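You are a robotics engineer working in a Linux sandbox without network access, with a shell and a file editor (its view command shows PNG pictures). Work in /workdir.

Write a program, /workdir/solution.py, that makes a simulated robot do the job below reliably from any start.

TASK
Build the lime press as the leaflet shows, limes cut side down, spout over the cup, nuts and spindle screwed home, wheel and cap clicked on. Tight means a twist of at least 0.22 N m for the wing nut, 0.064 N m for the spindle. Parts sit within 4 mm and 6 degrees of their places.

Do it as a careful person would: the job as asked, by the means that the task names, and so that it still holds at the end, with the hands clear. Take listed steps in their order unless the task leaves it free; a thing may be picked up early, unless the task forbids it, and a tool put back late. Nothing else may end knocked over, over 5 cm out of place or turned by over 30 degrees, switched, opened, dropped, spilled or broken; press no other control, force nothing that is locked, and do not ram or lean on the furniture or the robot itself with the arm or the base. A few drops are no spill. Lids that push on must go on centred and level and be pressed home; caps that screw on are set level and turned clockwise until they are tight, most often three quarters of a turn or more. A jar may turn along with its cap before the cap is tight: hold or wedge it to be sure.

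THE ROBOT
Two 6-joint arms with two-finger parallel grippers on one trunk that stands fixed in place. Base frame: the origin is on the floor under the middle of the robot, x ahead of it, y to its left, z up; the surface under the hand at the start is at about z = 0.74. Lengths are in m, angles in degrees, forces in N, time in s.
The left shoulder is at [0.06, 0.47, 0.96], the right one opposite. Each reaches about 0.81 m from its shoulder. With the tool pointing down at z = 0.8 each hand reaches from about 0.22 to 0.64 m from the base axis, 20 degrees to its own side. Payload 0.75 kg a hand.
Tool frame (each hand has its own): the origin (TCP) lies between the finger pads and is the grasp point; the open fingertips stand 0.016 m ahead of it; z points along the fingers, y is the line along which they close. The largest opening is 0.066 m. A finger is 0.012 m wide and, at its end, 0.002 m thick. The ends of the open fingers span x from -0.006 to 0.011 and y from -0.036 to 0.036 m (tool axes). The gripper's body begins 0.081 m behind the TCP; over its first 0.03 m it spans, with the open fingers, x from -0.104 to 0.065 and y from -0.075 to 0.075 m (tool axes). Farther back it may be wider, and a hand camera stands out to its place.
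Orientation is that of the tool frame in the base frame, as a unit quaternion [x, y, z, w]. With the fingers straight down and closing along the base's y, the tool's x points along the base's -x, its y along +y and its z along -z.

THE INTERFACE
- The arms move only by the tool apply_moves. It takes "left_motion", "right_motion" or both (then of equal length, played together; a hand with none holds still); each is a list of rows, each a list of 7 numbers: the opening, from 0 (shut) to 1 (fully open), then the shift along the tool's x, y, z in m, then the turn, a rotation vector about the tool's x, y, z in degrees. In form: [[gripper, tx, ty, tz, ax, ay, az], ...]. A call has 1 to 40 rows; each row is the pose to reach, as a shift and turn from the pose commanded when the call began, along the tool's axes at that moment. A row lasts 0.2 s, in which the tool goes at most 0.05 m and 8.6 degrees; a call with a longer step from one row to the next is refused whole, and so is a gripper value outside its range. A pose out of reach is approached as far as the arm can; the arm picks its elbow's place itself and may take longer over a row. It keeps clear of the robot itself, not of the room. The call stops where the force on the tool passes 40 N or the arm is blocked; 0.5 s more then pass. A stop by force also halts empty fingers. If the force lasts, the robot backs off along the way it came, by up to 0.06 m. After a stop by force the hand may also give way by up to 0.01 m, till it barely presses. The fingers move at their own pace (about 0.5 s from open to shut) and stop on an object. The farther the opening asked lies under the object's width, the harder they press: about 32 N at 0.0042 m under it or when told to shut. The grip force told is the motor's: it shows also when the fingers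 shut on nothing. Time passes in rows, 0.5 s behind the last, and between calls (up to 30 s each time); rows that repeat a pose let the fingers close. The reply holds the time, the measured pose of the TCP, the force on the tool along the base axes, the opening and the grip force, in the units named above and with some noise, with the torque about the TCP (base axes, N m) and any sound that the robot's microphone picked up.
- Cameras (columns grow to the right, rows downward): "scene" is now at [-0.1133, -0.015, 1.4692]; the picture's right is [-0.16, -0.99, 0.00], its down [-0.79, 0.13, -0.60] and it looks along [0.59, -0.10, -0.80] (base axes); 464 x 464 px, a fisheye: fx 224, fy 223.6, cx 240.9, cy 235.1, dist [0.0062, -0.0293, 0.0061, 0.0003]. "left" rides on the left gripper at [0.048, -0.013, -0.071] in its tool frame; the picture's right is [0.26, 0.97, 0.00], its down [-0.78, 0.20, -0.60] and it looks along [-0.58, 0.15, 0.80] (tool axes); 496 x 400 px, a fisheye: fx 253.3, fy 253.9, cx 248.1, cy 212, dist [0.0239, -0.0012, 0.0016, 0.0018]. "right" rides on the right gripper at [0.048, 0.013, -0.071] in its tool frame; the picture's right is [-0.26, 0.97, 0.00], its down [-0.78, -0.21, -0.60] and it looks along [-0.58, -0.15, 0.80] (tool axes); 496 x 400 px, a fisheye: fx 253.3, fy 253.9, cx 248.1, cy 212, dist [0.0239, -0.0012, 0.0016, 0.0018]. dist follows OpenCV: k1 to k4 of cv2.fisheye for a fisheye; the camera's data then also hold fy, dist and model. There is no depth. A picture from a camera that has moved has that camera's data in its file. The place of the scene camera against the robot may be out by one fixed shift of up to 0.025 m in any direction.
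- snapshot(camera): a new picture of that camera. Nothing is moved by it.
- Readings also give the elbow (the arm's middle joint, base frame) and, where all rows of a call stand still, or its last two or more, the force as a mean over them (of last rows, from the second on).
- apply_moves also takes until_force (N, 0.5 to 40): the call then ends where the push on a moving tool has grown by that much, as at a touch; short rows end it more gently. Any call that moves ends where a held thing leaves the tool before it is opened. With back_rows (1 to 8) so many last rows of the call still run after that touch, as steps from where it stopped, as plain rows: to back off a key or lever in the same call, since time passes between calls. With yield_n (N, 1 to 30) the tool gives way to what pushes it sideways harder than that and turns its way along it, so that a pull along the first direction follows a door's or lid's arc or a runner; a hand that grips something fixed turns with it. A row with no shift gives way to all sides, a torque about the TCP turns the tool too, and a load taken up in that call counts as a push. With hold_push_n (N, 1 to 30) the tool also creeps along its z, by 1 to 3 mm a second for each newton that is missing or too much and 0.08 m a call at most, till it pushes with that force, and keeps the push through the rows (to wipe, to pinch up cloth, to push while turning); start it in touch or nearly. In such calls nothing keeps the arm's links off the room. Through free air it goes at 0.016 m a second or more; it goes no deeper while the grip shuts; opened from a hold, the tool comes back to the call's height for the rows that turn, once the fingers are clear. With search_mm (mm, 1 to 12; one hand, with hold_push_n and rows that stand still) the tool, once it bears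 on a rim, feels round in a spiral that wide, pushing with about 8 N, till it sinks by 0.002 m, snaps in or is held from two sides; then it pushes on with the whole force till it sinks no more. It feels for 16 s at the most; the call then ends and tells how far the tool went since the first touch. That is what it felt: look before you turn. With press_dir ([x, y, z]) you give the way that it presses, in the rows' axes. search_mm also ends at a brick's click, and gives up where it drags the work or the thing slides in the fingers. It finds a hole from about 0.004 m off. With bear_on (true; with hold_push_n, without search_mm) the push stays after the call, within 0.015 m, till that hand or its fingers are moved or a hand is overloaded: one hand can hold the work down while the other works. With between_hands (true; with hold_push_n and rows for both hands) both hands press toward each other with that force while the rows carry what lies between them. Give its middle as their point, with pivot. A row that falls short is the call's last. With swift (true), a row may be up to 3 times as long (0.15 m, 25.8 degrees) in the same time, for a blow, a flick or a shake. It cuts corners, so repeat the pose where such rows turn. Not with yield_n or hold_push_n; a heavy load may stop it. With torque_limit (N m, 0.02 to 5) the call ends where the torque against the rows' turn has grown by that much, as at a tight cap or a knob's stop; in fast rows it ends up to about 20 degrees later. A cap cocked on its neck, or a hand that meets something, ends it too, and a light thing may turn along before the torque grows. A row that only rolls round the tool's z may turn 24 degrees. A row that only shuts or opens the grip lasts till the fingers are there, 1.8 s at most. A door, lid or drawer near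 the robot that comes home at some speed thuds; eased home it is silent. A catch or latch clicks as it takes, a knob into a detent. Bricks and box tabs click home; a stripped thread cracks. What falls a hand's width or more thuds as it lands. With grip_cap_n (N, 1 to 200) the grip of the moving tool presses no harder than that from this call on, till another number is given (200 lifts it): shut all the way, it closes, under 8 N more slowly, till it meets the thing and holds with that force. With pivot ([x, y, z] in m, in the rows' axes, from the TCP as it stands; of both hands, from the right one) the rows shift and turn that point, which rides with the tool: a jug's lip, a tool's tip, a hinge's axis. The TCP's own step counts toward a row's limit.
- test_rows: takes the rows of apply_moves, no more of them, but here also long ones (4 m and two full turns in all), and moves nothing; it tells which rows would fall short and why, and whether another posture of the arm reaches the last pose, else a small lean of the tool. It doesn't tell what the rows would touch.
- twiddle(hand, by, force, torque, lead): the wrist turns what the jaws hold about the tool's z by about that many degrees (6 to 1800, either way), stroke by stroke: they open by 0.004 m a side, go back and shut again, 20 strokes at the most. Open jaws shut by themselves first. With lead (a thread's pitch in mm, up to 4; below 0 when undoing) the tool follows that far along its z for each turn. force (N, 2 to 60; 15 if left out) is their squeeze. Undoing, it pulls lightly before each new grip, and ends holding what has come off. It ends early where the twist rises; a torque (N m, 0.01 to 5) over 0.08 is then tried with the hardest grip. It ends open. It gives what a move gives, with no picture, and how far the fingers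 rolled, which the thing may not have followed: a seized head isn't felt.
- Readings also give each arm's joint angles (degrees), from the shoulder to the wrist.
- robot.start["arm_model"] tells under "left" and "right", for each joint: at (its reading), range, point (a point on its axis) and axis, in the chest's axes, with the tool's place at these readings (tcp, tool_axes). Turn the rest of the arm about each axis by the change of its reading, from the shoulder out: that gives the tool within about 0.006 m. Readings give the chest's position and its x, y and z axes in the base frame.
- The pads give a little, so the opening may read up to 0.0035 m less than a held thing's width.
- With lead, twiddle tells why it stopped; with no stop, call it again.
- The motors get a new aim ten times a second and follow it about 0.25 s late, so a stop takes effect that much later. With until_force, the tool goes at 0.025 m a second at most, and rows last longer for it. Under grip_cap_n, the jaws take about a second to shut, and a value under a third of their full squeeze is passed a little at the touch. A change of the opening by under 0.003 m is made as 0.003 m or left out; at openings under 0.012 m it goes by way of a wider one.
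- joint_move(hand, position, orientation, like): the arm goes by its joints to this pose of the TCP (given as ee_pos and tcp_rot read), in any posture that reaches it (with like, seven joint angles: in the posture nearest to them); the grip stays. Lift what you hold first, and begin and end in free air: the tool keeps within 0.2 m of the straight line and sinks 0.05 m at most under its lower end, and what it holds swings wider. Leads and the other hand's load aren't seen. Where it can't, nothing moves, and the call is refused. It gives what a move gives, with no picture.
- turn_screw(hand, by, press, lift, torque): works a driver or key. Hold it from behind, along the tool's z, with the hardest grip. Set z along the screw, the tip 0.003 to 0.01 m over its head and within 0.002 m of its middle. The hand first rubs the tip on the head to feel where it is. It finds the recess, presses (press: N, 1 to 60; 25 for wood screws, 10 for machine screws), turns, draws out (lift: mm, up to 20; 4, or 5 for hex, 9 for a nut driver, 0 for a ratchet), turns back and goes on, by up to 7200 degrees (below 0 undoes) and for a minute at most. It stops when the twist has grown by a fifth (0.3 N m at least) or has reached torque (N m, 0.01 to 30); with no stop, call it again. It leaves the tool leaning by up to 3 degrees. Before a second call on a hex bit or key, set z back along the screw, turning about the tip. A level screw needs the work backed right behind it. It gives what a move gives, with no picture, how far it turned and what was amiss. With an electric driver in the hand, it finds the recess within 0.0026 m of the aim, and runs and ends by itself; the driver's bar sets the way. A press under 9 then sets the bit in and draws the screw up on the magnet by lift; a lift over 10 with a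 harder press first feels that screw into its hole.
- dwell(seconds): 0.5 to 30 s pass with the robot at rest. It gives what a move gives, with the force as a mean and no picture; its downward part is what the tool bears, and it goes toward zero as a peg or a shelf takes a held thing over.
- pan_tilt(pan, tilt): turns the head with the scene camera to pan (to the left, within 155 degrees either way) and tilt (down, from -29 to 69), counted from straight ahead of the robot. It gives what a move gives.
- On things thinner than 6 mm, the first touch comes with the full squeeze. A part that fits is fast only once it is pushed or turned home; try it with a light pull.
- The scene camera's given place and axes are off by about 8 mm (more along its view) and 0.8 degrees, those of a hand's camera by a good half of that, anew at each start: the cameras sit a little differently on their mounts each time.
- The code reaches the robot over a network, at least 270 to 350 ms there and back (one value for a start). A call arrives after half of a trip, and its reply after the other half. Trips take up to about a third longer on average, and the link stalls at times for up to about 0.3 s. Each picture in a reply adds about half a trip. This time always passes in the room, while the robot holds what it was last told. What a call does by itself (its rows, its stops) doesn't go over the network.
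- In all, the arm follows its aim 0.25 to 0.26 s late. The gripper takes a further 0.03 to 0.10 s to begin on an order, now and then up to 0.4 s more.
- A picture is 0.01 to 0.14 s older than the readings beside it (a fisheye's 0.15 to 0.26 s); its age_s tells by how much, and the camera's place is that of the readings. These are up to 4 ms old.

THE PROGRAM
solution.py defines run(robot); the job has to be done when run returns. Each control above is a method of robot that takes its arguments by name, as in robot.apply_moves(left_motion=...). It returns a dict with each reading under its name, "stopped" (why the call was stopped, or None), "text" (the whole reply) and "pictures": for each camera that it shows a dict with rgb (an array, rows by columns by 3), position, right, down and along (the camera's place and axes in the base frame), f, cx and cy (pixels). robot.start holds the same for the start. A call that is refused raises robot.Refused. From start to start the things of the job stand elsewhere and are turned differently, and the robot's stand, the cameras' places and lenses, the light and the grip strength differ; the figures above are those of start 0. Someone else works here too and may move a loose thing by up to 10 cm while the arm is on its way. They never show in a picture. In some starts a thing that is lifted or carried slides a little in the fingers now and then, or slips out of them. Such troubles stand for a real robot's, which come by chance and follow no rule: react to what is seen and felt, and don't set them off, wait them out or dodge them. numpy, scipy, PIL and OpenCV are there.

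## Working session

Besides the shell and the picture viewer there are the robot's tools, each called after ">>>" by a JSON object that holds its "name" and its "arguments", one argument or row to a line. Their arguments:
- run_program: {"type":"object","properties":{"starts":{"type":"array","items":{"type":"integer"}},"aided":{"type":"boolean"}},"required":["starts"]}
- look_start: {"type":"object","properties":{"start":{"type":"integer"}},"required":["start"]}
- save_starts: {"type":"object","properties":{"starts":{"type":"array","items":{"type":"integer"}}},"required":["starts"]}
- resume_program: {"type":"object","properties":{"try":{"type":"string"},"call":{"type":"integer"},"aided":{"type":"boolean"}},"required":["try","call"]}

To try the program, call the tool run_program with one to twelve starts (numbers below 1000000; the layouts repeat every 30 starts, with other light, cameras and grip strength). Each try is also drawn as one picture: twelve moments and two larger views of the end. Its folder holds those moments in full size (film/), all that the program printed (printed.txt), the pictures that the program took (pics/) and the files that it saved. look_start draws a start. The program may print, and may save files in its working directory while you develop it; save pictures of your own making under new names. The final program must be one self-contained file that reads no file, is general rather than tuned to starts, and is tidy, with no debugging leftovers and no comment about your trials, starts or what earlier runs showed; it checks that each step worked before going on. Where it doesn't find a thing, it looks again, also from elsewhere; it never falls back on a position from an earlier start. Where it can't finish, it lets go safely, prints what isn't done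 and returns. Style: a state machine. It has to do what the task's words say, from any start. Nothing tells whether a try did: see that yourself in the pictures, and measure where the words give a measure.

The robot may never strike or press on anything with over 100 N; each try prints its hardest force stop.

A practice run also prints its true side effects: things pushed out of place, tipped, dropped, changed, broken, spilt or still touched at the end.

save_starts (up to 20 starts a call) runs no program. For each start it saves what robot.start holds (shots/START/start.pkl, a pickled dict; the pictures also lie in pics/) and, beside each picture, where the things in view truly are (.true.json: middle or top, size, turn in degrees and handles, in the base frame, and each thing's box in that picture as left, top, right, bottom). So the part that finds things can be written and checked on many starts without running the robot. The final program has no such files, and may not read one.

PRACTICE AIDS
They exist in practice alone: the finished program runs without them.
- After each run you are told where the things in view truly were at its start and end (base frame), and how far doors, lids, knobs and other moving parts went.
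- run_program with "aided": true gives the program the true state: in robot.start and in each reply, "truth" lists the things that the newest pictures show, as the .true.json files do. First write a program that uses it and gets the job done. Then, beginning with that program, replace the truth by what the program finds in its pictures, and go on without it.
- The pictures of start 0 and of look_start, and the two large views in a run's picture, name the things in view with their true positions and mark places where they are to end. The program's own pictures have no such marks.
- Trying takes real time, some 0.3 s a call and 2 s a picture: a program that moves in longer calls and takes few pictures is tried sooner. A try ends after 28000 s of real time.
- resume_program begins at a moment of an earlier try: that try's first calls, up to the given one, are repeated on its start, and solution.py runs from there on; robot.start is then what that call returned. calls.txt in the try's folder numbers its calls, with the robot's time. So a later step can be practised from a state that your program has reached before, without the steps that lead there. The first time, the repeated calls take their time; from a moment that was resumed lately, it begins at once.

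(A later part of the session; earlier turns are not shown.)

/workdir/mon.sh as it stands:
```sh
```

>>> {"name": "run_program", "arguments": {
  "starts": [42,43,44,45,48,49,51,52,53,54,56]
}}

```text
start 42: the program ran to its end; ended at 3087 s after 1328 calls; force stops 1, the hardest at 47 N; side effects: none; picture: runs/043_start42/film.png
truly, at the start (base frame, m): screw press base middle [0.376, -0.01, 0.837], turned -178.0 degrees; juice cup middle [0.28, -0.179, 0.76], turned -26.0 degrees; pip strainer middle [0.301, 0.147, 0.751], turned -90.0 degrees; juice pan middle [0.481, 0.227, 0.754], turned -91.0 degrees; slotted press ring middle [0.649, 0.407, 0.765], turned 5.0 degrees; brass sieve middle [0.481, 0.461, 0.752], turned -10.0 degrees; lime half middle [0.353, -0.294, 0.761], turned 52.0 degrees; lime half middle [0.263, -0.487, 0.753], turned 147.0 degrees; lime half middle [0.31, -0.37, 0.761], turned -7.0 degrees; press plate middle [0.293, 0.252, 0.759], turned -96.0 degrees; crossbar middle [0.416, -0.308, 0.75], turned -90.0 degrees; brass sleeve middle [0.46, -0.512, 0.765], turned -70.0 degrees; washer middle [0.497, -0.32, 0.757], turned -90.0 degrees; brass sleeve middle [0.509, -0.218, 0.773], turned -80.0 degrees; washer middle [0.497, -0.36, 0.757], turned -90.0 degrees; wing nut middle [0.603, -0.319, 0.748], turned -177.0 degrees
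truly, at the end (base frame, m): screw press base middle [0.311, 0.18, 0.837], turned -167.0 degrees; juice cup middle [0.295, 0.248, 0.774], turned -178.0 degrees; pip strainer middle [0.296, 0.248, 0.794], turned -79.0 degrees; juice pan middle [0.317, 0.152, 0.82], turned -168.0 degrees; slotted press ring middle [0.32, 0.137, 0.841], turned -90.0 degrees; press plate middle [0.321, 0.139, 0.865], turned -99.0 degrees; crossbar middle [0.32, 0.139, 0.912], turned 13.0 degrees; washer middle [0.412, 0.16, 0.919], turned -114.0 degrees; washer middle [0.229, 0.117, 0.919], turned -84.0 degrees; wing nut middle [0.229, 0.117, 0.932], turned -176.0 degrees; wing nut middle [0.412, 0.16, 0.932], turned 178.0 degrees; spindle middle [0.32, 0.139, 0.932], turned -147.0 degrees; hand wheel middle [0.32, 0.139, 0.958], turned 66.0 degrees; end cap middle [0.32, 0.139, 0.976], turned -40.0 degrees; small lime board middle [0.321, -0.328, 0.744], turned -91.0 degrees; parts board middle [0.524, -0.3, 0.757], turned -90.0 degrees
pick: the nut isn't gripped
pick: the nut has slipped out of the fingers
nudge: the left arm was stopped: stopped in row 7 (left hand): the force on the tool passed its limit at 47 N (the readings are from after the stop); the commanded pose is now the measured one
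screw: the spindle isn't on its thread
screw: the spindle isn't on its thread
screw: the spindle isn't on its thread
screw: the spindle isn't on its thread
the press is built; the spindle may not be quite home
clock 3086.4 calls 1328 cpu 314 real 2519 MB 382

start 43: the program ran to its end; ended at 2223 s after 992 calls; force stops 13, the hardest at 40 N; side effects: sp bar is still touched; picture: runs/043_start43/film.png
truly, at the start (base frame, m): screw press base middle [0.433, 0.04, 0.837], turned -90.0 degrees; juice cup middle [0.35, -0.128, 0.76], turned -79.0 degrees; pip strainer middle [0.269, 0.081, 0.751], turned -106.0 degrees; juice pan middle [0.499, 0.258, 0.754], turned -97.0 degrees; slotted press ring middle [0.591, 0.463, 0.765], turned -40.0 degrees; brass sieve middle [0.371, 0.558, 0.752], turned -156.0 degrees; lime half middle [0.61, -0.052, 0.753], turned 86.0 degrees; lime half middle [0.234, -0.355, 0.753], turned 175.0 degrees; lime half middle [0.358, -0.283, 0.757], turned 178.0 degrees; press plate middle [0.285, 0.312, 0.759], turned -53.0 degrees; crossbar middle [0.41, -0.225, 0.75], turned -90.0 degrees; brass sleeve middle [0.294, -0.062, 0.765], turned -130.0 degrees; washer middle [0.497, -0.27, 0.757], turned -90.0 degrees; brass sleeve middle [0.629, -0.297, 0.765], turned 114.0 degrees; washer middle [0.497, -0.31, 0.757], turned -90.0 degrees; wing nut middle [0.36, -0.43, 0.748], turned -20.0 degrees
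truly, at the end (base frame, m): screw press base middle [0.381, 0.225, 0.837], turned -121.0 degrees; juice cup middle [0.319, 0.261, 0.774], turned 40.0 degrees; pip strainer middle [0.32, 0.26, 0.794], turned -119.0 degrees; juice pan middle [0.403, 0.212, 0.82], turned -121.0 degrees; slotted press ring middle [0.414, 0.206, 0.841], turned -116.0 degrees; brass sieve middle [0.413, 0.207, 0.828], turned 114.0 degrees; press plate middle [0.412, 0.207, 0.865], turned -69.0 degrees; crossbar middle [0.418, 0.204, 0.912], turned -121.0 degrees; washer middle [0.465, 0.284, 0.919], turned -51.0 degrees; washer middle [0.37, 0.123, 0.919], turned -23.0 degrees; wing nut middle [0.369, 0.123, 0.932], turned -131.0 degrees; wing nut middle [0.465, 0.285, 0.932], turned 49.0 degrees; spindle middle [0.518, -0.117, 0.76], turned 107.0 degrees; hand wheel middle [0.442, -0.465, 0.748], turned -39.0 degrees; end cap middle [0.25, -0.412, 0.749], turned 137.0 degrees; small lime board middle [0.302, -0.285, 0.744], turned -90.0 degrees
he force on the tool passed its limit at 40 N (the readings are from after the stop); the commanded pose is now the measured one
centre: the left arm was stopped: stopped in row 4 (left hand): the force on the tool passed its limit at 40 N (the readings are from after the stop); the commanded pose is now the measured one
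centre: the left arm was stopped: stopped in row 3 (left hand): the force on the tool passed its limit at 40 N (the readings are from after the stop); the commanded pose is now the measured one
pick: the left arm was stopped: stopped in row 3 (left hand): the force on the tool passed its limit at 40 N (the readings are from after the stop); the commanded pose is now the measured one
pick: the left arm was stopped: stopped in row 3 (left hand): the force on the tool passed its limit at 40 N (the readings are from after the stop); the commanded pose is now the measured one
pick: the left arm was stopped: stopped in row 3 (left hand): the force on the tool passed its limit at 40 N (the readings are from after the stop); the commanded pose is now the measured one
pick: the left arm was stopped: stopped in row 3 (left hand): the force on the tool passed its limit at 40 N (the readings are from after the stop); the commanded pose is now the measured one
pick: the left arm was stopped: stopped in row 3 (left hand): the force on the tool passed its limit at 40 N (the readings are from after the stop); the commanded pose is now the measured one
recover: the left arm was stopped: stopped in row 3 (left hand): the force on the tool passed its limit at 40 N (the readings are from after the stop); the commanded pose is now the measured one
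recover: the left arm was stopped: stopped in row 4 (left hand): the force on the tool passed its limit at 40 N (the readings are from after the stop); the commanded pose is now the measured one
recover: the left arm was stopped: stopped in row 4 (left hand): the force on the tool passed its limit at 40 N (the readings are from after the stop); the commanded pose is now the measured one
recover: the left arm was stopped: stopped in row 4 (left hand): the force on the tool passed its limit at 40 N (the readings are from after the stop); the commanded pose is now the measured one
recover: the left arm was stopped: stopped in row 4 (left hand): the force on the tool passed its limit at 40 N (the readings are from after the stop); the commanded pose is now the measured one
clock 2223.3 calls 992 cpu 264 real 2103 MB 366

start 44: the program ran to its end; ended at 319 s after 122 calls; force stops 15, the hardest at 51 N; side effects: sp plate is still touched; picture: runs/043_start44/film.png
truly, at the start (base frame, m): screw press base middle [0.511, 0.058, 0.837], turned -88.0 degrees; juice cup middle [0.332, 0.024, 0.76], turned 89.0 degrees; pip strainer middle [0.325, 0.187, 0.751], turned 67.0 degrees; juice pan middle [0.521, 0.268, 0.754], turned -89.0 degrees; slotted press ring middle [0.564, 0.464, 0.765], turned -118.0 degrees; brass sieve middle [0.371, 0.488, 0.752], turned 157.0 degrees; lime half middle [0.368, -0.138, 0.753], turned 69.0 degrees; lime half middle [0.295, -0.054, 0.753], turned -71.0 degrees; lime half middle [0.285, -0.308, 0.753], turned -12.0 degrees; press plate middle [0.34, 0.31, 0.759], turned -92.0 degrees; crossbar middle [0.46, -0.225, 0.75], turned -90.0 degrees; brass sleeve middle [0.403, -0.493, 0.765], turned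 -115.0 degrees; washer middle [0.557, -0.276, 0.757], turned -92.0 degrees; brass sleeve middle [0.732, -0.267, 0.765], turned 156.0 degrees; washer middle [0.556, -0.316, 0.757], turned -92.0 degrees; wing nut middle [0.3, -0.21, 0.747], turned -59.0 degrees
truly, at the end (base frame, m): screw press base middle [0.511, 0.058, 0.837], turned -88.0 degrees; juice cup middle [0.332, 0.024, 0.76], turned 89.0 degrees; pip strainer middle [0.325, 0.187, 0.751], turned 67.0 degrees; juice pan middle [0.463, 0.597, 0.754], turned -87.0 degrees; slotted press ring middle [0.512, 0.432, 0.765], turned -118.0 degrees; brass sieve middle [0.371, 0.488, 0.752], turned 157.0 degrees; lime half middle [0.368, -0.138, 0.753], turned 69.0 degrees; lime half middle [0.295, -0.054, 0.753], turned -71.0 degrees; lime half middle [0.285, -0.308, 0.753], turned -12.0 degrees; press plate middle [0.464, 0.376, 0.809], turned -76.0 degrees; crossbar middle [0.46, -0.225, 0.75], turned -90.0 degrees; brass sleeve middle [0.403, -0.493, 0.765], turned -115.0 degrees; washer middle [0.557, -0.276, 0.757], turned -92.0 degrees; brass sleeve middle [0.732, -0.267, 0.765], turned 156.0 degrees; washer middle [0.556, -0.316, 0.757], turned -92.0 degrees; wing nut middle [0.3, -0.21, 0.747], turned -59.0 degrees
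d its limit at 40 N (the readings are from after the stop); the commanded pose is now the measured one
put_down: the left arm was stopped: stopped in row 7 (left hand): the force on the tool passed its limit at 40 N (the readings are from after the stop); the commanded pose is now the measured one
put_down: the left arm was stopped: stopped in row 8 (left hand): the force on the tool passed its limit at 40 N (the readings are from after the stop); the commanded pose is now the measured one
put_down: the left arm was stopped: stopped in row 7 (left hand): the force on the tool passed its limit at 40 N (the readings are from after the stop); the commanded pose is now the measured one
put_down: the left arm was stopped: stopped in row 8 (left hand): the force on the tool passed its limit at 42 N (the readings are from after the stop); the commanded pose is now the measured one
put_down: the left arm was stopped: stopped in row 8 (left hand): the force on the tool passed its limit at 40 N (the readings are from after the stop); the commanded pose is now the measured one
put_down: the left arm was stopped: stopped in row 7 (left hand): the force on the tool passed its limit at 40 N (the readings are from after the stop); the commanded pose is now the measured one
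put_down: the left arm was stopped: stopped in row 8 (left hand): the force on the tool passed its limit at 40 N (the readings are from after the stop); the commanded pose is now the measured one
put_down: the left arm was stopped: stopped in row 8 (left hand): the force on the tool passed its limit at 40 N (the readings are from after the stop); the commanded pose is now the measured one
put_down: the left arm was stopped: stopped in row 7 (left hand): the force on the tool passed its limit at 40 N (the readings are from after the stop); the commanded pose is now the measured one
put_down: the left arm was stopped: stopped in row 8 (left hand): the force on the tool passed its limit at 40 N (the readings are from after the stop); the commanded pose is now the measured one
put_down: the left arm was stopped: stopped in row 7 (left hand): the force on the tool passed its limit at 40 N (the readings are from after the stop); the commanded pose is now the measured one
put_down: the left arm was stopped: stopped in row 7 (left hand): the force on the tool passed its limit at 40 N (the readings are from after the stop); the commanded pose is now the measured one
clock 318.7 calls 122 cpu 93 real 588 MB 318

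start 45: the program ran to its end; ended at 2403 s after 1065 calls; force stops 0; side effects: none; picture: runs/043_start45/film.png
truly, at the start (base frame, m): screw press base middle [0.52, 0.08, 0.837], turned -5.0 degrees; juice cup middle [0.319, -0.066, 0.76], turned 108.0 degrees; pip strainer middle [0.332, 0.156, 0.751], turned -138.0 degrees; juice pan middle [0.526, 0.3, 0.754], turned -84.0 degrees; slotted press ring middle [0.528, 0.607, 0.765], turned -171.0 degrees; brass sieve middle [0.389, 0.542, 0.752], turned -1.0 degrees; lime half middle [0.296, -0.161, 0.757], turned 72.0 degrees; lime half middle [0.352, -0.236, 0.761], turned -90.0 degrees; lime half middle [0.352, -0.302, 0.761], turned -90.0 degrees; press plate middle [0.342, 0.308, 0.759], turned 113.0 degrees; crossbar middle [0.468, -0.192, 0.75], turned -81.0 degrees; brass sleeve middle [0.683, -0.275, 0.765], turned -3.0 degrees; washer middle [0.547, -0.22, 0.757], turned -90.0 degrees; brass sleeve middle [0.419, -0.409, 0.765], turned 115.0 degrees; washer middle [0.547, -0.26, 0.757], turned -90.0 degrees; wing nut middle [0.555, -0.161, 0.756], turned -82.0 degrees
truly, at the end (base frame, m): screw press base middle [0.4, 0.115, 0.837], turned 22.0 degrees; juice cup middle [0.426, 0.052, 0.774], turned 115.0 degrees; pip strainer middle [0.426, 0.05, 0.794], turned -126.0 degrees; juice pan middle [0.39, 0.141, 0.82], turned 22.0 degrees; slotted press ring middle [0.386, 0.155, 0.841], turned 138.0 degrees; press plate middle [0.384, 0.155, 0.865], turned 105.0 degrees; crossbar middle [0.383, 0.155, 0.912], turned 22.0 degrees; washer middle [0.297, 0.119, 0.919], turned -85.0 degrees; brass sleeve middle [0.297, 0.12, 0.877], turned 167.0 degrees; washer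 middle [0.471, 0.189, 0.919], turned -12.0 degrees; wing nut middle [0.297, 0.119, 0.932], turned 12.0 degrees; wing nut middle [0.471, 0.19, 0.932], turned -4.0 degrees; spindle middle [0.383, 0.155, 0.932], turned 133.0 degrees; hand wheel middle [0.383, 0.155, 0.958], turned 1.0 degrees; end cap middle [0.383, 0.155, 0.976], turned 17.0 degrees; small lime board middle [0.349, -0.23, 0.744], turned -90.0 degrees
pick: the nut isn't gripped
the press is built
clock 2403.2 calls 1065 cpu 252 real 2118 MB 410

start 48: the program ran to its end; ended at 2229 s after 880 calls; force stops 0; side effects: none; picture: runs/043_start48/film.png
truly, at the start (base frame, m): screw press base middle [0.433, -0.01, 0.837], turned -90.0 degrees; juice cup middle [0.267, 0.031, 0.76], turned 145.0 degrees; pip strainer middle [0.299, 0.151, 0.751], turned -84.0 degrees; juice pan middle [0.491, 0.206, 0.754], turned -90.0 degrees; slotted press ring middle [0.589, 0.403, 0.765], turned -59.0 degrees; brass sieve middle [0.358, 0.464, 0.752], turned 172.0 degrees; lime half middle [0.319, -0.426, 0.761], turned 163.0 degrees; lime half middle [0.308, -0.26, 0.761], turned -17.0 degrees; lime half middle [0.252, -0.169, 0.753], turned -125.0 degrees; press plate middle [0.287, 0.264, 0.759], turned -2.0 degrees; crossbar middle [0.413, -0.265, 0.75], turned -83.0 degrees; brass sleeve middle [0.282, -0.093, 0.765], turned 71.0 degrees; washer middle [0.499, -0.333, 0.757], turned -89.0 degrees; brass sleeve middle [0.321, -0.203, 0.765], turned 168.0 degrees; washer middle [0.5, -0.373, 0.757], turned -89.0 degrees; wing nut middle [0.595, -0.32, 0.748], turned 10.0 degrees
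truly, at the end (base frame, m): screw press base middle [0.371, 0.206, 0.837], turned -105.0 degrees; juice cup middle [0.304, 0.224, 0.774], turned 159.0 degrees; pip strainer middle [0.305, 0.223, 0.794], turned -70.0 degrees; juice pan middle [0.397, 0.199, 0.82], turned -106.0 degrees; slotted press ring middle [0.411, 0.195, 0.841], turned -102.0 degrees; brass sieve middle [0.411, 0.194, 0.828], turned 111.0 degrees; lime half middle [0.382, 0.203, 0.833], turned 83.0 degrees; press plate middle [0.412, 0.194, 0.865], turned -2.0 degrees; crossbar middle [0.411, 0.195, 0.912], turned -105.0 degrees; brass sleeve middle [0.436, 0.286, 0.877], turned 88.0 degrees; washer middle [0.436, 0.286, 0.919], turned -37.0 degrees; wing nut middle [0.436, 0.286, 0.932], turned -130.0 degrees; wing nut middle [0.831, -0.412, 0.748], turned 43.0 degrees; spindle middle [0.59, -0.097, 0.753], turned 50.0 degrees; hand wheel middle [0.487, -0.515, 0.748], turned 14.0 degrees; parts board middle [0.525, -0.313, 0.757], turned -89.0 degrees
pick: the nut isn't gripped
choose: the nut can't be brought to its place as it seems to lie
choose: the nut can't be brought to its place as it seems to lie
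choose: the nut can't be brought to its place as it seems to lie
choose: the nut can't be brought to its place as it seems to lie
choose: the nut can't be brought to its place as it seems to lie
choose: the nut can't be brought to its place as it seems to lie
choose: the nut can't be brought to its place as it seems to lie
choose: the nut can't be brought to its place as it seems to lie
choose: the nut can't be brought to its place as it seems to lie
choose: the nut can't be brought to its place as it seems to lie
choose: the nut can't be brought to its place as it seems to lie
choose: the nut can't be brought to its place as it seems to lie
choose: the nut can't be brought to its place as it seems to lie
choose: the nut can't be brought to its place as it seems to lie
clock 2063.3 calls 880 cpu 354 real 1966 MB 374

start 49: the program ran to its end; ended at 2511 s after 1077 calls; force stops 0; side effects: none; picture: runs/043_start49/film.png
truly, at the start (base frame, m): screw press base middle [0.429, 0.136, 0.837], turned -87.0 degrees; juice cup middle [0.232, 0.046, 0.76], turned 2.0 degrees; pip strainer middle [0.247, 0.17, 0.751], turned 120.0 degrees; juice pan middle [0.444, 0.37, 0.754], turned -80.0 degrees; slotted press ring middle [0.672, 0.562, 0.765], turned 141.0 degrees; brass sieve middle [0.3, 0.577, 0.752], turned -95.0 degrees; lime half middle [0.233, -0.169, 0.761], turned -15.0 degrees; lime half middle [0.236, -0.029, 0.753], turned 139.0 degrees; lime half middle [0.292, -0.212, 0.757], turned 84.0 degrees; press plate middle [0.25, 0.377, 0.759], turned -86.0 degrees; crossbar middle [0.36, -0.125, 0.75], turned -90.0 degrees; brass sleeve middle [0.641, -0.043, 0.765], turned -14.0 degrees; washer middle [0.447, -0.17, 0.757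], turned -90.0 degrees; brass sleeve middle [0.408, -0.082, 0.765], turned -52.0 degrees; washer middle [0.447, -0.21, 0.757], turned -90.0 degrees; wing nut middle [0.203, -0.223, 0.756], turned 46.0 degrees
truly, at the end (base frame, m): screw press base middle [0.384, 0.194, 0.837], turned -134.0 degrees; juice cup middle [0.334, 0.242, 0.774], turned -28.0 degrees; pip strainer middle [0.333, 0.241, 0.794], turned -118.0 degrees; juice pan middle [0.403, 0.173, 0.82], turned -131.0 degrees; slotted press ring middle [0.414, 0.163, 0.841], turned 50.0 degrees; brass sieve middle [0.414, 0.164, 0.828], turned -125.0 degrees; press plate middle [0.413, 0.164, 0.865], turned -86.0 degrees; crossbar middle [0.413, 0.165, 0.912], turned 46.0 degrees; washer middle [0.479, 0.232, 0.919], turned -119.0 degrees; washer middle [0.349, 0.097, 0.919], turned -90.0 degrees; wing nut middle [0.479, 0.232, 0.932], turned -161.0 degrees; wing nut middle [0.348, 0.097, 0.932], turned -141.0 degrees; spindle middle [0.413, 0.165, 0.932], turned -129.0 degrees; hand wheel middle [0.413, 0.165, 0.958], turned 101.0 degrees; end cap middle [0.413, 0.165, 0.976], turned 126.0 degrees; small lime board middle [0.24, -0.177, 0.744], turned -100.0 degrees
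put_down: the sleeve has slipped out of the fingers
put_down: the sleeve has slipped out of the fingers
pick: the right arm was stopped: out of reach
pick: the right arm was stopped: out of reach
pick: the right arm was stopped: out of reach
pick: the right arm was stopped: out of reach
pick: the nut isn't gripped
the press is built
clock 2510.6 calls 1077 cpu 283 real 2200 MB 375

start 51: the program ran to its end; ended at 2427 s after 1020 calls; force stops 0; side effects: none; picture: runs/043_start51/film.png
truly, at the start (base frame, m): screw press base middle [0.459, 0.044, 0.837], turned -86.0 degrees; juice cup middle [0.392, -0.14, 0.76], turned -130.0 degrees; pip strainer middle [0.336, 0.478, 0.751], turned 67.0 degrees; juice pan middle [0.551, 0.275, 0.754], turned -89.0 degrees; slotted press ring middle [0.62, 0.499, 0.765], turned -48.0 degrees; brass sieve middle [0.465, 0.49, 0.752], turned -179.0 degrees; lime half middle [0.382, -0.242, 0.761], turned -93.0 degrees; lime half middle [0.379, -0.308, 0.761], turned -93.0 degrees; lime half middle [0.371, -0.418, 0.758], turned -21.0 degrees; press plate middle [0.351, 0.262, 0.759], turned 116.0 degrees; crossbar middle [0.462, -0.223, 0.75], turned -89.0 degrees; brass sleeve middle [0.529, -0.465, 0.765], turned 29.0 degrees; washer middle [0.554, -0.277, 0.757], turned -93.0 degrees; brass sleeve middle [0.293, -0.239, 0.765], turned -47.0 degrees; washer middle [0.553, -0.317, 0.757], turned -93.0 degrees; wing nut middle [0.479, -0.414, 0.748], turned 83.0 degrees
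truly, at the end (base frame, m): screw press base middle [0.341, 0.184, 0.837], turned -133.0 degrees; juice cup middle [0.29, 0.23, 0.774], turned 55.0 degrees; pip strainer middle [0.291, 0.23, 0.794], turned 27.0 degrees; juice pan middle [0.362, 0.165, 0.82], turned -133.0 degrees; slotted press ring middle [0.372, 0.156, 0.841], turned -123.0 degrees; press plate middle [0.373, 0.155, 0.865], turned 105.0 degrees; crossbar middle [0.372, 0.155, 0.912], turned -133.0 degrees; washer middle [0.436, 0.225, 0.919], turned -17.0 degrees; washer middle [0.309, 0.086, 0.919], turned -79.0 degrees; wing nut middle [0.308, 0.087, 0.932], turned -157.0 degrees; wing nut middle [0.435, 0.225, 0.932], turned -156.0 degrees; spindle middle [0.372, 0.155, 0.932], turned -107.0 degrees; hand wheel middle [0.372, 0.155, 0.958], turned 134.0 degrees; end cap middle [0.372, 0.155, 0.976], turned -138.0 degrees; small lime board middle [0.379, -0.307, 0.744], turned -93.0 degrees; parts board middle [0.584, -0.259, 0.757], turned -92.0 degrees
pick: the nut isn't gripped
pick: the right arm can't reach
the press is built
clock 2426.4 calls 1020 cpu 234 real 2045 MB 370

start 52: the program ran to its end; ended at 2846 s after 1252 calls; force stops 0; side effects: none; picture: runs/043_start52/film.png
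truly, at the start (base frame, m): screw press base middle [0.503, 0.001, 0.837], turned -92.0 degrees; juice cup middle [0.326, -0.192, 0.76], turned -79.0 degrees; pip strainer middle [0.335, -0.038, 0.751], turned 42.0 degrees; juice pan middle [0.55, 0.237, 0.754], turned -87.0 degrees; slotted press ring middle [0.626, 0.42, 0.765], turned -132.0 degrees; brass sieve middle [0.373, 0.47, 0.752], turned 146.0 degrees; lime half middle [0.418, -0.543, 0.753], turned -73.0 degrees; lime half middle [0.35, -0.309, 0.761], turned 167.0 degrees; lime half middle [0.558, -0.52, 0.753], turned 16.0 degrees; press plate middle [0.378, 0.254, 0.759], turned -101.0 degrees; crossbar middle [0.473, -0.275, 0.75], turned -90.0 degrees; brass sleeve middle [0.491, -0.509, 0.765], turned 170.0 degrees; washer middle [0.547, -0.32, 0.757], turned -90.0 degrees; brass sleeve middle [0.659, -0.287, 0.765], turned 176.0 degrees; washer middle [0.547, -0.36, 0.757], turned -90.0 degrees; wing nut middle [0.38, -0.418, 0.756], turned 72.0 degrees
truly, at the end (base frame, m): screw press base middle [0.381, 0.201, 0.837], turned -104.0 degrees; juice cup middle [0.314, 0.217, 0.774], turned 12.0 degrees; pip strainer middle [0.315, 0.216, 0.794], turned 59.0 degrees; juice pan middle [0.408, 0.193, 0.82], turned -102.0 degrees; slotted press ring middle [0.423, 0.19, 0.841], turned -159.0 degrees; brass sieve middle [0.422, 0.189, 0.828], turned 100.0 degrees; press plate middle [0.422, 0.191, 0.865], turned -115.0 degrees; crossbar middle [0.422, 0.191, 0.912], turned -103.0 degrees; brass sleeve middle [0.4, 0.1, 0.877], turned -99.0 degrees; washer middle [0.444, 0.282, 0.919], turned -39.0 degrees; brass sleeve middle [0.444, 0.283, 0.877], turned -17.0 degrees; washer middle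 [0.4, 0.1, 0.919], turned -19.0 degrees; wing nut middle [0.4, 0.1, 0.932], turned 67.0 degrees; wing nut middle [0.444, 0.282, 0.932], turned -130.0 degrees; spindle middle [0.422, 0.191, 0.932], turned 23.0 degrees; hand wheel middle [0.422, 0.191, 0.958], turned 21.0 degrees
pick: the sieve isn't where it should be
pick: the nut isn't gripped
pick: the nut isn't gripped
insert: the nut doesn't go in
the press is built
clock 2845.5 calls 1252 cpu 301 real 2434 MB 358

start 53: the program ran to its end; ended at 3089 s after 1075 calls; force stops 0; side effects: none; picture: runs/043_start53/film.png
truly, at the start (base frame, m): screw press base middle [0.453, -0.016, 0.837], turned -89.0 degrees; juice cup middle [0.283, -0.02, 0.76], turned -121.0 degrees; pip strainer middle [0.289, 0.065, 0.751], turned 107.0 degrees; juice pan middle [0.496, 0.217, 0.754], turned -77.0 degrees; slotted press ring middle [0.521, 0.441, 0.765], turned -85.0 degrees; brass sieve middle [0.348, 0.4, 0.752], turned 164.0 degrees; lime half middle [0.277, -0.502, 0.753], turned 57.0 degrees; lime half middle [0.267, -0.105, 0.753], turned -123.0 degrees; lime half middle [0.237, -0.377, 0.753], turned 65.0 degrees; press plate middle [0.315, 0.24, 0.759], turned -83.0 degrees; crossbar middle [0.374, -0.284, 0.75], turned -92.0 degrees; brass sleeve middle [0.586, -0.342, 0.773], turned -120.0 degrees; washer middle [0.504, -0.318, 0.757], turned -90.0 degrees; brass sleeve middle [0.502, -0.398, 0.773], turned -134.0 degrees; washer middle [0.504, -0.358, 0.757], turned -90.0 degrees; wing nut middle [0.261, -0.186, 0.748], turned 25.0 degrees
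truly, at the end (base frame, m): screw press base middle [0.423, 0.207, 0.837], turned -113.0 degrees; juice cup middle [0.36, 0.234, 0.774], turned -99.0 degrees; pip strainer middle [0.361, 0.234, 0.794], turned 129.0 degrees; juice pan middle [0.449, 0.195, 0.82], turned -113.0 degrees; slotted press ring middle [0.463, 0.19, 0.841], turned -136.0 degrees; lime half middle [0.466, 0.162, 0.833], turned 57.0 degrees; press plate middle [0.463, 0.189, 0.865], turned -77.0 degrees; crossbar middle [0.462, 0.192, 0.912], turned -113.0 degrees; brass sleeve middle [0.498, 0.278, 0.877], turned -88.0 degrees; washer middle [0.498, 0.278, 0.919], turned -54.0 degrees; wing nut middle [0.47, 0.103, 0.765], turned 146.0 degrees; wing nut middle [0.499, 0.278, 0.932], turned 57.0 degrees; spindle middle [0.431, -0.451, 0.753], turned 134.0 degrees; hand wheel middle [0.636, -0.427, 0.748], turned 11.0 degrees; end cap middle [0.29, -0.229, 0.749], turned 12.0 degrees; small lime board middle [0.302, -0.335, 0.744], turned -90.0 degrees
pick: the lime isn't where it should be
pick: the washer has slipped out of the fingers
put_down: the nut has slipped out of the fingers
pick: the nut isn't gripped
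pick: the nut isn't gripped
screw: the nut isn't on its thread
screw: the nut isn't on its thread
pick: the nut isn't where it should be
pick: the right arm was stopped: out of reach
pick: the nut isn't where it should be
not done: nut, spindle, wheel, cap
clock 3064.3 calls 1075 cpu 451 real 2441 MB 437

start 54: the program ran to its end; ended at 2137 s after 837 calls; force stops 0; side effects: none; picture: runs/043_start54/film.png
truly, at the start (base frame, m): screw press base middle [0.454, -0.016, 0.837], turned -97.0 degrees; juice cup middle [0.294, -0.205, 0.76], turned 163.0 degrees; pip strainer middle [0.273, -0.045, 0.751], turned -23.0 degrees; juice pan middle [0.492, 0.207, 0.754], turned -91.0 degrees; slotted press ring middle [0.494, 0.447, 0.765], turned 156.0 degrees; brass sieve middle [0.324, 0.381, 0.752], turned -106.0 degrees; lime half middle [0.402, -0.442, 0.753], turned 10.0 degrees; lime half middle [0.253, -0.347, 0.76], turned -176.0 degrees; lime half middle [0.656, -0.395, 0.753], turned -116.0 degrees; press plate middle [0.263, 0.196, 0.759], turned 114.0 degrees; crossbar middle [0.399, -0.275, 0.75], turned -81.0 degrees; brass sleeve middle [0.276, -0.493, 0.748], turned -7.0 degrees; washer middle [0.497, -0.32, 0.757], turned -90.0 degrees; brass sleeve middle [0.5, -0.176, 0.773], turned -174.0 degrees; washer middle [0.497, -0.36, 0.757], turned -90.0 degrees; wing nut middle [0.542, -0.355, 0.756], turned -77.0 degrees
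truly, at the end (base frame, m): screw press base middle [0.391, 0.205, 0.837], turned -108.0 degrees; juice cup middle [0.324, 0.227, 0.774], turned -172.0 degrees; pip strainer middle [0.324, 0.225, 0.794], turned 22.0 degrees; juice pan middle [0.417, 0.195, 0.82], turned -107.0 degrees; slotted press ring middle [0.431, 0.191, 0.841], turned 107.0 degrees; press plate middle [0.431, 0.192, 0.865], turned 139.0 degrees; crossbar middle [0.432, 0.192, 0.912], turned -108.0 degrees; washer middle [0.494, -0.293, 0.749], turned 141.0 degrees; wing nut middle [0.542, -0.352, 0.756], turned -76.0 degrees; wing nut middle [0.7, -0.257, 0.748], turned -89.0 degrees; spindle middle [0.592, -0.295, 0.754], turned 13.0 degrees; hand wheel middle [0.595, -0.511, 0.748], turned -27.0 degrees; end cap middle [0.478, -0.506, 0.749], turned -146.0 degrees; small lime board middle [0.295, -0.366, 0.744], turned -96.0 degrees; parts board middle [0.525, -0.3, 0.757], turned -90.0 degrees
put_down: the washer has slipped out of the fingers
not done: washer, nut, nut, spindle, wheel, cap; the plate may not be quite home
clock 2136.9 calls 837 cpu 229 real 1746 MB 350

start 56: the program ran to its end; ended at 2694 s after 1149 calls; force stops 1, the hardest at 40 N; side effects: none; picture: runs/043_start56/film.png
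truly, at the start (base frame, m): screw press base middle [0.533, -0.01, 0.837], turned -90.0 degrees; juice cup middle [0.362, -0.157, 0.76], turned 145.0 degrees; pip strainer middle [0.371, -0.017, 0.751], turned -109.0 degrees; juice pan middle [0.627, 0.2, 0.754], turned -86.0 degrees; slotted press ring middle [0.674, 0.42, 0.765], turned -93.0 degrees; brass sieve middle [0.509, 0.384, 0.752], turned 107.0 degrees; lime half middle [0.449, -0.283, 0.759], turned 10.0 degrees; lime half middle [0.443, -0.174, 0.753], turned 132.0 degrees; lime half middle [0.325, -0.362, 0.753], turned -119.0 degrees; press plate middle [0.419, 0.225, 0.759], turned 20.0 degrees; crossbar middle [0.51, -0.275, 0.75], turned -90.0 degrees; brass sleeve middle [0.416, -0.487, 0.765], turned -112.0 degrees; washer middle [0.606, -0.307, 0.757], turned -88.0 degrees; brass sleeve middle [0.54, -0.487, 0.765], turned 30.0 degrees; washer middle [0.607, -0.347, 0.757], turned -88.0 degrees; wing nut middle [0.49, -0.497, 0.748], turned -56.0 degrees
truly, at the end (base frame, m): screw press base middle [0.409, 0.205, 0.837], turned -110.0 degrees; juice cup middle [0.345, 0.228, 0.774], turned 5.0 degrees; pip strainer middle [0.346, 0.227, 0.794], turned 163.0 degrees; juice pan middle [0.436, 0.196, 0.82], turned -111.0 degrees; slotted press ring middle [0.45, 0.191, 0.841], turned -65.0 degrees; lime half middle [0.455, 0.16, 0.833], turned 23.0 degrees; press plate middle [0.449, 0.191, 0.865], turned 17.0 degrees; crossbar middle [0.45, 0.191, 0.912], turned -110.0 degrees; washer middle [0.48, 0.28, 0.919], turned -105.0 degrees; washer middle [0.418, 0.102, 0.919], turned -69.0 degrees; wing nut middle [0.417, 0.102, 0.932], turned -119.0 degrees; wing nut middle [0.48, 0.279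, 0.932], turned -132.0 degrees; spindle middle [0.45, 0.191, 0.932], turned 119.0 degrees; hand wheel middle [0.45, 0.191, 0.958], turned 103.0 degrees; end cap middle [0.45, 0.191, 0.976], turned -146.0 degrees; small lime board middle [0.404, -0.339, 0.744], turned -91.0 degrees
pick: the nut isn't gripped
pick: the nut isn't gripped
the press is built
clock 2693.8 calls 1149 cpu 264 real 2246 MB 418
```

```bash
cd /workdir; pkill -f mon.sh; wc -l src/*; ls runs | tail -15; for s in 42 43 44 45 48 49 51 52 53 54 56; do echo "== $s"; grep -E "STATE (pick|regrip)|PRINT" runs/043_start$s/trace.txt | grep -B1 PRINT | grep -v '^--' | cut -c1-110 | head -24; done
```

```text
   124 src/00_head.py
   225 src/10_arm.py
   115 src/15_shapes.py
    88 src/16_parts.py
   136 src/20_view.py
   118 src/30_calib.py
   103 src/40_fit.py
   239 src/50_find.py
   144 src/55_grasps.py
   351 src/60_plan.py
   253 src/70_cell.py
   547 src/80_job.py
  2443 total
042_start39
042_start40
042_start41
043_start42
043_start43
043_start44
043_start45
043_start48
043_start49
043_start51
043_start52
043_start53
043_start54
043_start56
mock
== 42
810 1810s/1612 STATE pick left nut stage w39 lean46
819 1840s/1625 PRINT pick: the nut isn't gripped
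936 2144s/1882 STATE pick right nut stage w39 lean46
945 2167s/1893 PRINT pick: the nut has slipped out of the fingers
972 2241s/1951 STATE pick left nut seat w17 lean0
1075 2499s/2141 PRINT nudge: the left arm was stopped: stopped in row 7 (left hand): the force on the tool pas
1139 2657s/2237 STATE regrip left spindle seat w28 lean40
1152 2688s/2258 PRINT screw: the spindle isn't on its thread
1157 2702s/2265 STATE regrip left spindle seat None
1168 2729s/2284 PRINT screw: the spindle isn't on its thread
1173 2743s/2291 STATE regrip left spindle seat None
1184 2770s/2309 PRINT screw: the spindle isn't on its thread
1189 2784s/2317 STATE regrip left spindle seat None
1200 2811s/2334 PRINT screw: the spindle isn't on its thread
1301 3028s/2485 STATE pick left cap seat w18 lean0
1328 3086s/2519 PRINT the press is built the spindle may not be quite home
1328 3086s/2519 PRINT clock 3086.4 calls 1328 cpu 314 real 2519 MB 382
== 43
569 1262s/1280 STATE pick right crossbar stage w30 lean0
580 1288s/1294 PRINT put_down: the crossbar has slipped out of the fingers
733 1610s/1526 STATE pick right nut stage w39 lean46
741 1632s/1536 PRINT pick: the nut isn't gripped
868 1934s/1791 STATE pick left nut seat w17 lean0
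966 2168s/1979 PRINT centre: the left arm was stopped: stopped in row 4 (left hand): the force on the tool pas
969 2173s/1988 PRINT centre: the left arm was stopped: stopped in row 4 (left hand): the force on the tool pas
972 2177s/1997 PRINT centre: the left arm was stopped: stopped in row 3 (left hand): the force on the tool pas
973 2179s/2004 STATE pick right spindle stage w9 lean70
975 2185s/2016 PRINT pick: the left arm was stopped: stopped in row 3 (left hand): the force on the tool passe
976 2187s/2023 STATE pick right spindle stage w9 lean90
978 2193s/2033 PRINT pick: the left arm was stopped: stopped in row 3 (left hand): the force on the tool passe
979 2194s/2039 STATE pick right spindle stage w28 lean70
981 2200s/2050 PRINT pick: the left arm was stopped: stopped in row 3 (left hand): the force on the tool passe
982 2201s/2057 STATE pick right spindle stage w9 lean70
984 2207s/2068 PRINT pick: the left arm was stopped: stopped in row 3 (left hand): the force on the tool passe
985 2209s/2075 STATE pick right spindle stage w9 lean55
987 2215s/2086 PRINT pick: the left arm was stopped: stopped in row 3 (left hand): the force on the tool passe
988 2216s/2089 PRINT recover: the left arm was stopped: stopped in row 3 (left hand): the force on the tool pa
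989 2218s/2093 PRINT recover: the left arm was stopped: stopped in row 4 (left hand): the force on the tool pa
990 2220s/2096 PRINT recover: the left arm was stopped: stopped in row 4 (left hand): the force on the tool pa
991 2222s/2099 PRINT recover: the left arm was stopped: stopped in row 4 (left hand): the force on the tool pa
992 2223s/2103 PRINT recover: the left arm was stopped: stopped in row 4 (left hand): the force on the tool pa
992 2223s/2103 PRINT clock 2223.3 calls 992 cpu 264 real 2103 MB 366
== 44
68 208s/488 STATE pick left plate stage w23 lean0
80 236s/504 PRINT put_down: the left arm was stopped: stopped in row 6 (left hand): the force on the tool pass
83 242s/513 PRINT put_down: the left arm was stopped: stopped in row 7 (left hand): the force on the tool pass
86 248s/521 PRINT put_down: the left arm was stopped: stopped in row 8 (left hand): the force on the tool pass
89 253s/526 PRINT put_down: the left arm was stopped: stopped in row 7 (left hand): the force on the tool pass
92 259s/530 PRINT put_down: the left arm was stopped: stopped in row 8 (left hand): the force on the tool pass
95 265s/536 PRINT put_down: the left arm was stopped: stopped in row 7 (left hand): the force on the tool pass
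98 271s/540 PRINT put_down: the left arm was stopped: stopped in row 8 (left hand): the force on the tool pass
101 277s/545 PRINT put_down: the left arm was stopped: stopped in row 8 (left hand): the force on the tool pas
104 283s/550 PRINT put_down: the left arm was stopped: stopped in row 7 (left hand): the force on the tool pas
107 289s/557 PRINT put_down: the left arm was stopped: stopped in row 8 (left hand): the force on the tool pas
110 295s/565 PRINT put_down: the left arm was stopped: stopped in row 8 (left hand): the force on the tool pas
113 301s/570 PRINT put_down: the left arm was stopped: stopped in row 7 (left hand): the force on the tool pas
116 307s/576 PRINT put_down: the left arm was stopped: stopped in row 8 (left hand): the force on the tool pas
119 313s/582 PRINT put_down: the left arm was stopped: stopped in row 7 (left hand): the force on the tool pas
122 319s/588 PRINT put_down: the left arm was stopped: stopped in row 7 (left hand): the force on the tool pas
122 319s/588 PRINT clock 318.7 calls 122 cpu 93 real 588 MB 318
== 45
675 1514s/1417 STATE pick right nut stage w39 lean40
685 1542s/1430 PRINT pick: the nut isn't gripped
1034 2346s/2078 STATE pick left cap seat w18 lean0
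1065 2403s/2118 PRINT the press is built
1065 2403s/2118 PRINT clock 2403.2 calls 1065 cpu 252 real 2118 MB 410
== 48
673 1624s/1489 STATE pick right nut stage w39 lean46
682 1648s/1499 PRINT pick: the nut isn't gripped
736 1866s/1641 STATE pick left nut seat w17 lean0
814 2053s/1798 PRINT choose: the nut can't be brought to its place as it seems to lie
820 2073s/1812 PRINT choose: the nut can't be brought to its place as it seems to lie
825 2086s/1823 PRINT choose: the nut can't be brought to its place as it seems to lie
830 2098s/1834 PRINT choose: the nut can't be brought to its place as it seems to lie
835 2111s/1847 PRINT choose: the nut can't be brought to its place as it seems to lie
840 2124s/1859 PRINT choose: the nut can't be brought to its place as it seems to lie
845 2137s/1872 PRINT choose: the nut can't be brought to its place as it seems to lie
850 2151s/1882 PRINT choose: the nut can't be brought to its place as it seems to lie
855 2162s/1894 PRINT choose: the nut can't be brought to its place as it seems to lie
860 2176s/1908 PRINT choose: the nut can't be brought to its place as it seems to lie
865 2188s/1919 PRINT choose: the nut can't be brought to its place as it seems to lie
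870 2201s/1937 PRINT choose: the nut can't be brought to its place as it seems to lie
875 2215s/1953 PRINT choose: the nut can't be brought to its place as it seems to lie
880 2228s/1966 PRINT choose: the nut can't be brought to its place as it seems to lie
880 2228s/1966 PRINT clock 2063.3 calls 880 cpu 354 real 1966 MB 374
== 49
330 773s/923 STATE pick right sleeve stage w18 lean46
342 809s/941 PRINT put_down: the sleeve has slipped out of the fingers
350 830s/961 STATE pick right sleeve stage w18 lean0
361 863s/976 PRINT put_down: the sleeve has slipped out of the fingers
624 1455s/1397 STATE pick right nut stage w39 lean46
628 1471s/1404 PRINT pick: the right arm was stopped: out of reach
629 1473s/1410 STATE pick right nut stage w39 lean40
633 1489s/1417 PRINT pick: the right arm was stopped: out of reach
634 1491s/1424 STATE pick right nut stage w39 lean40
638 1502s/1429 PRINT pick: the right arm was stopped: out of reach
639 1504s/1435 STATE pick right nut stage w39 lean40
643 1514s/1440 PRINT pick: the right arm was stopped: out of reach
661 1556s/1475 STATE pick right nut stage w39 lean55
669 1576s/1484 PRINT pick: the nut isn't gripped
1044 2445s/2155 STATE pick left cap seat w18 lean0
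1077 2511s/2200 PRINT the press is built
1077 2511s/2200 PRINT clock 2510.6 calls 1077 cpu 283 real 2200 MB 375
== 51
616 1436s/1315 STATE pick right nut stage w39 lean110
625 1464s/1326 PRINT pick: the nut isn't gripped
916 2203s/1898 STATE pick right wheel stage w56 lean10
921 2218s/1906 PRINT pick: the right arm can't reach
989 2361s/2003 STATE pick left cap seat w18 lean0
1020 2426s/2045 PRINT the press is built
1020 2426s/2045 PRINT clock 2426.4 calls 1020 cpu 234 real 2045 MB 370
== 52
214 554s/786 STATE pick left sieve seat w11 lean0
218 566s/792 PRINT pick: the sieve isn't where it should be
723 1692s/1539 STATE pick right nut stage w39 lean90
733 1720s/1552 PRINT pick: the nut isn't gripped
831 1962s/1761 STATE pick right nut stage w39 lean46
840 1986s/1772 PRINT pick: the nut isn't gripped
866 2059s/1826 STATE pick left nut seat w17 lean0
980 2234s/1963 PRINT insert: the nut doesn't go in
1224 2785s/2393 STATE pick left cap seat w18 lean0
1252 2846s/2434 PRINT the press is built
1252 2846s/2434 PRINT clock 2845.5 calls 1252 cpu 301 real 2434 MB 358
== 53
220 548s/783 STATE pick left lime seat w44 lean25
224 559s/789 PRINT pick: the lime isn't where it should be
508 1254s/1252 STATE pick right washer stage w21 lean0
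518 1280s/1264 PRINT pick: the washer has slipped out of the fingers
716 1730s/1609 STATE pick right nut stage w39 lean46
727 1763s/1623 PRINT put_down: the nut has slipped out of the fingers
734 1778s/1656 STATE pick right nut stage w39 lean55
742 1810s/1667 PRINT pick: the nut isn't gripped
748 1824s/1698 STATE pick right nut stage w39 lean90
756 1854s/1709 PRINT pick: the nut isn't gripped
778 1913s/1759 STATE pick left nut seat w17 lean0
801 1967s/1793 PRINT screw: the nut isn't on its thread
806 1980s/1814 STATE pick left nut seat w17 lean0
829 2039s/1851 PRINT screw: the nut isn't on its thread
885 2257s/1990 STATE pick right nut stage w34 lean114
890 2288s/2003 PRINT pick: the nut isn't where it should be
970 2615s/2192 STATE pick right nut stage w38 lean123
974 2648s/2203 PRINT pick: the right arm was stopped: out of reach
975 2650s/2208 STATE pick left nut stage w38 lean123
981 2676s/2219 PRINT pick: the nut isn't where it should be
1075 3089s/2441 PRINT not done: nut, spindle, wheel, cap
1075 3089s/2441 PRINT clock 3064.3 calls 1075 cpu 451 real 2441 MB 437
== 54
691 1646s/1503 STATE pick right washer stage w21 lean0
702 1673s/1516 PRINT put_down: the washer has slipped out of the fingers
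837 2137s/1746 PRINT not done: washer, nut, nut, spindle, wheel, cap the plate may not be quite home
837 2137s/1746 PRINT clock 2136.9 calls 837 cpu 229 real 1746 MB 350
== 56
786 1844s/1629 STATE pick right nut stage w39 lean46
795 1872s/1641 PRINT pick: the nut isn't gripped
802 1889s/1660 STATE pick right nut stage w39 lean55
811 1916s/1670 PRINT pick: the nut isn't gripped
1116 2625s/2196 STATE pick left cap seat w18 lean0
1149 2694s/2246 PRINT the press is built
1149 2694s/2246 PRINT clock 2693.8 calls 1149 cpu 264 real 2246 MB 418
```

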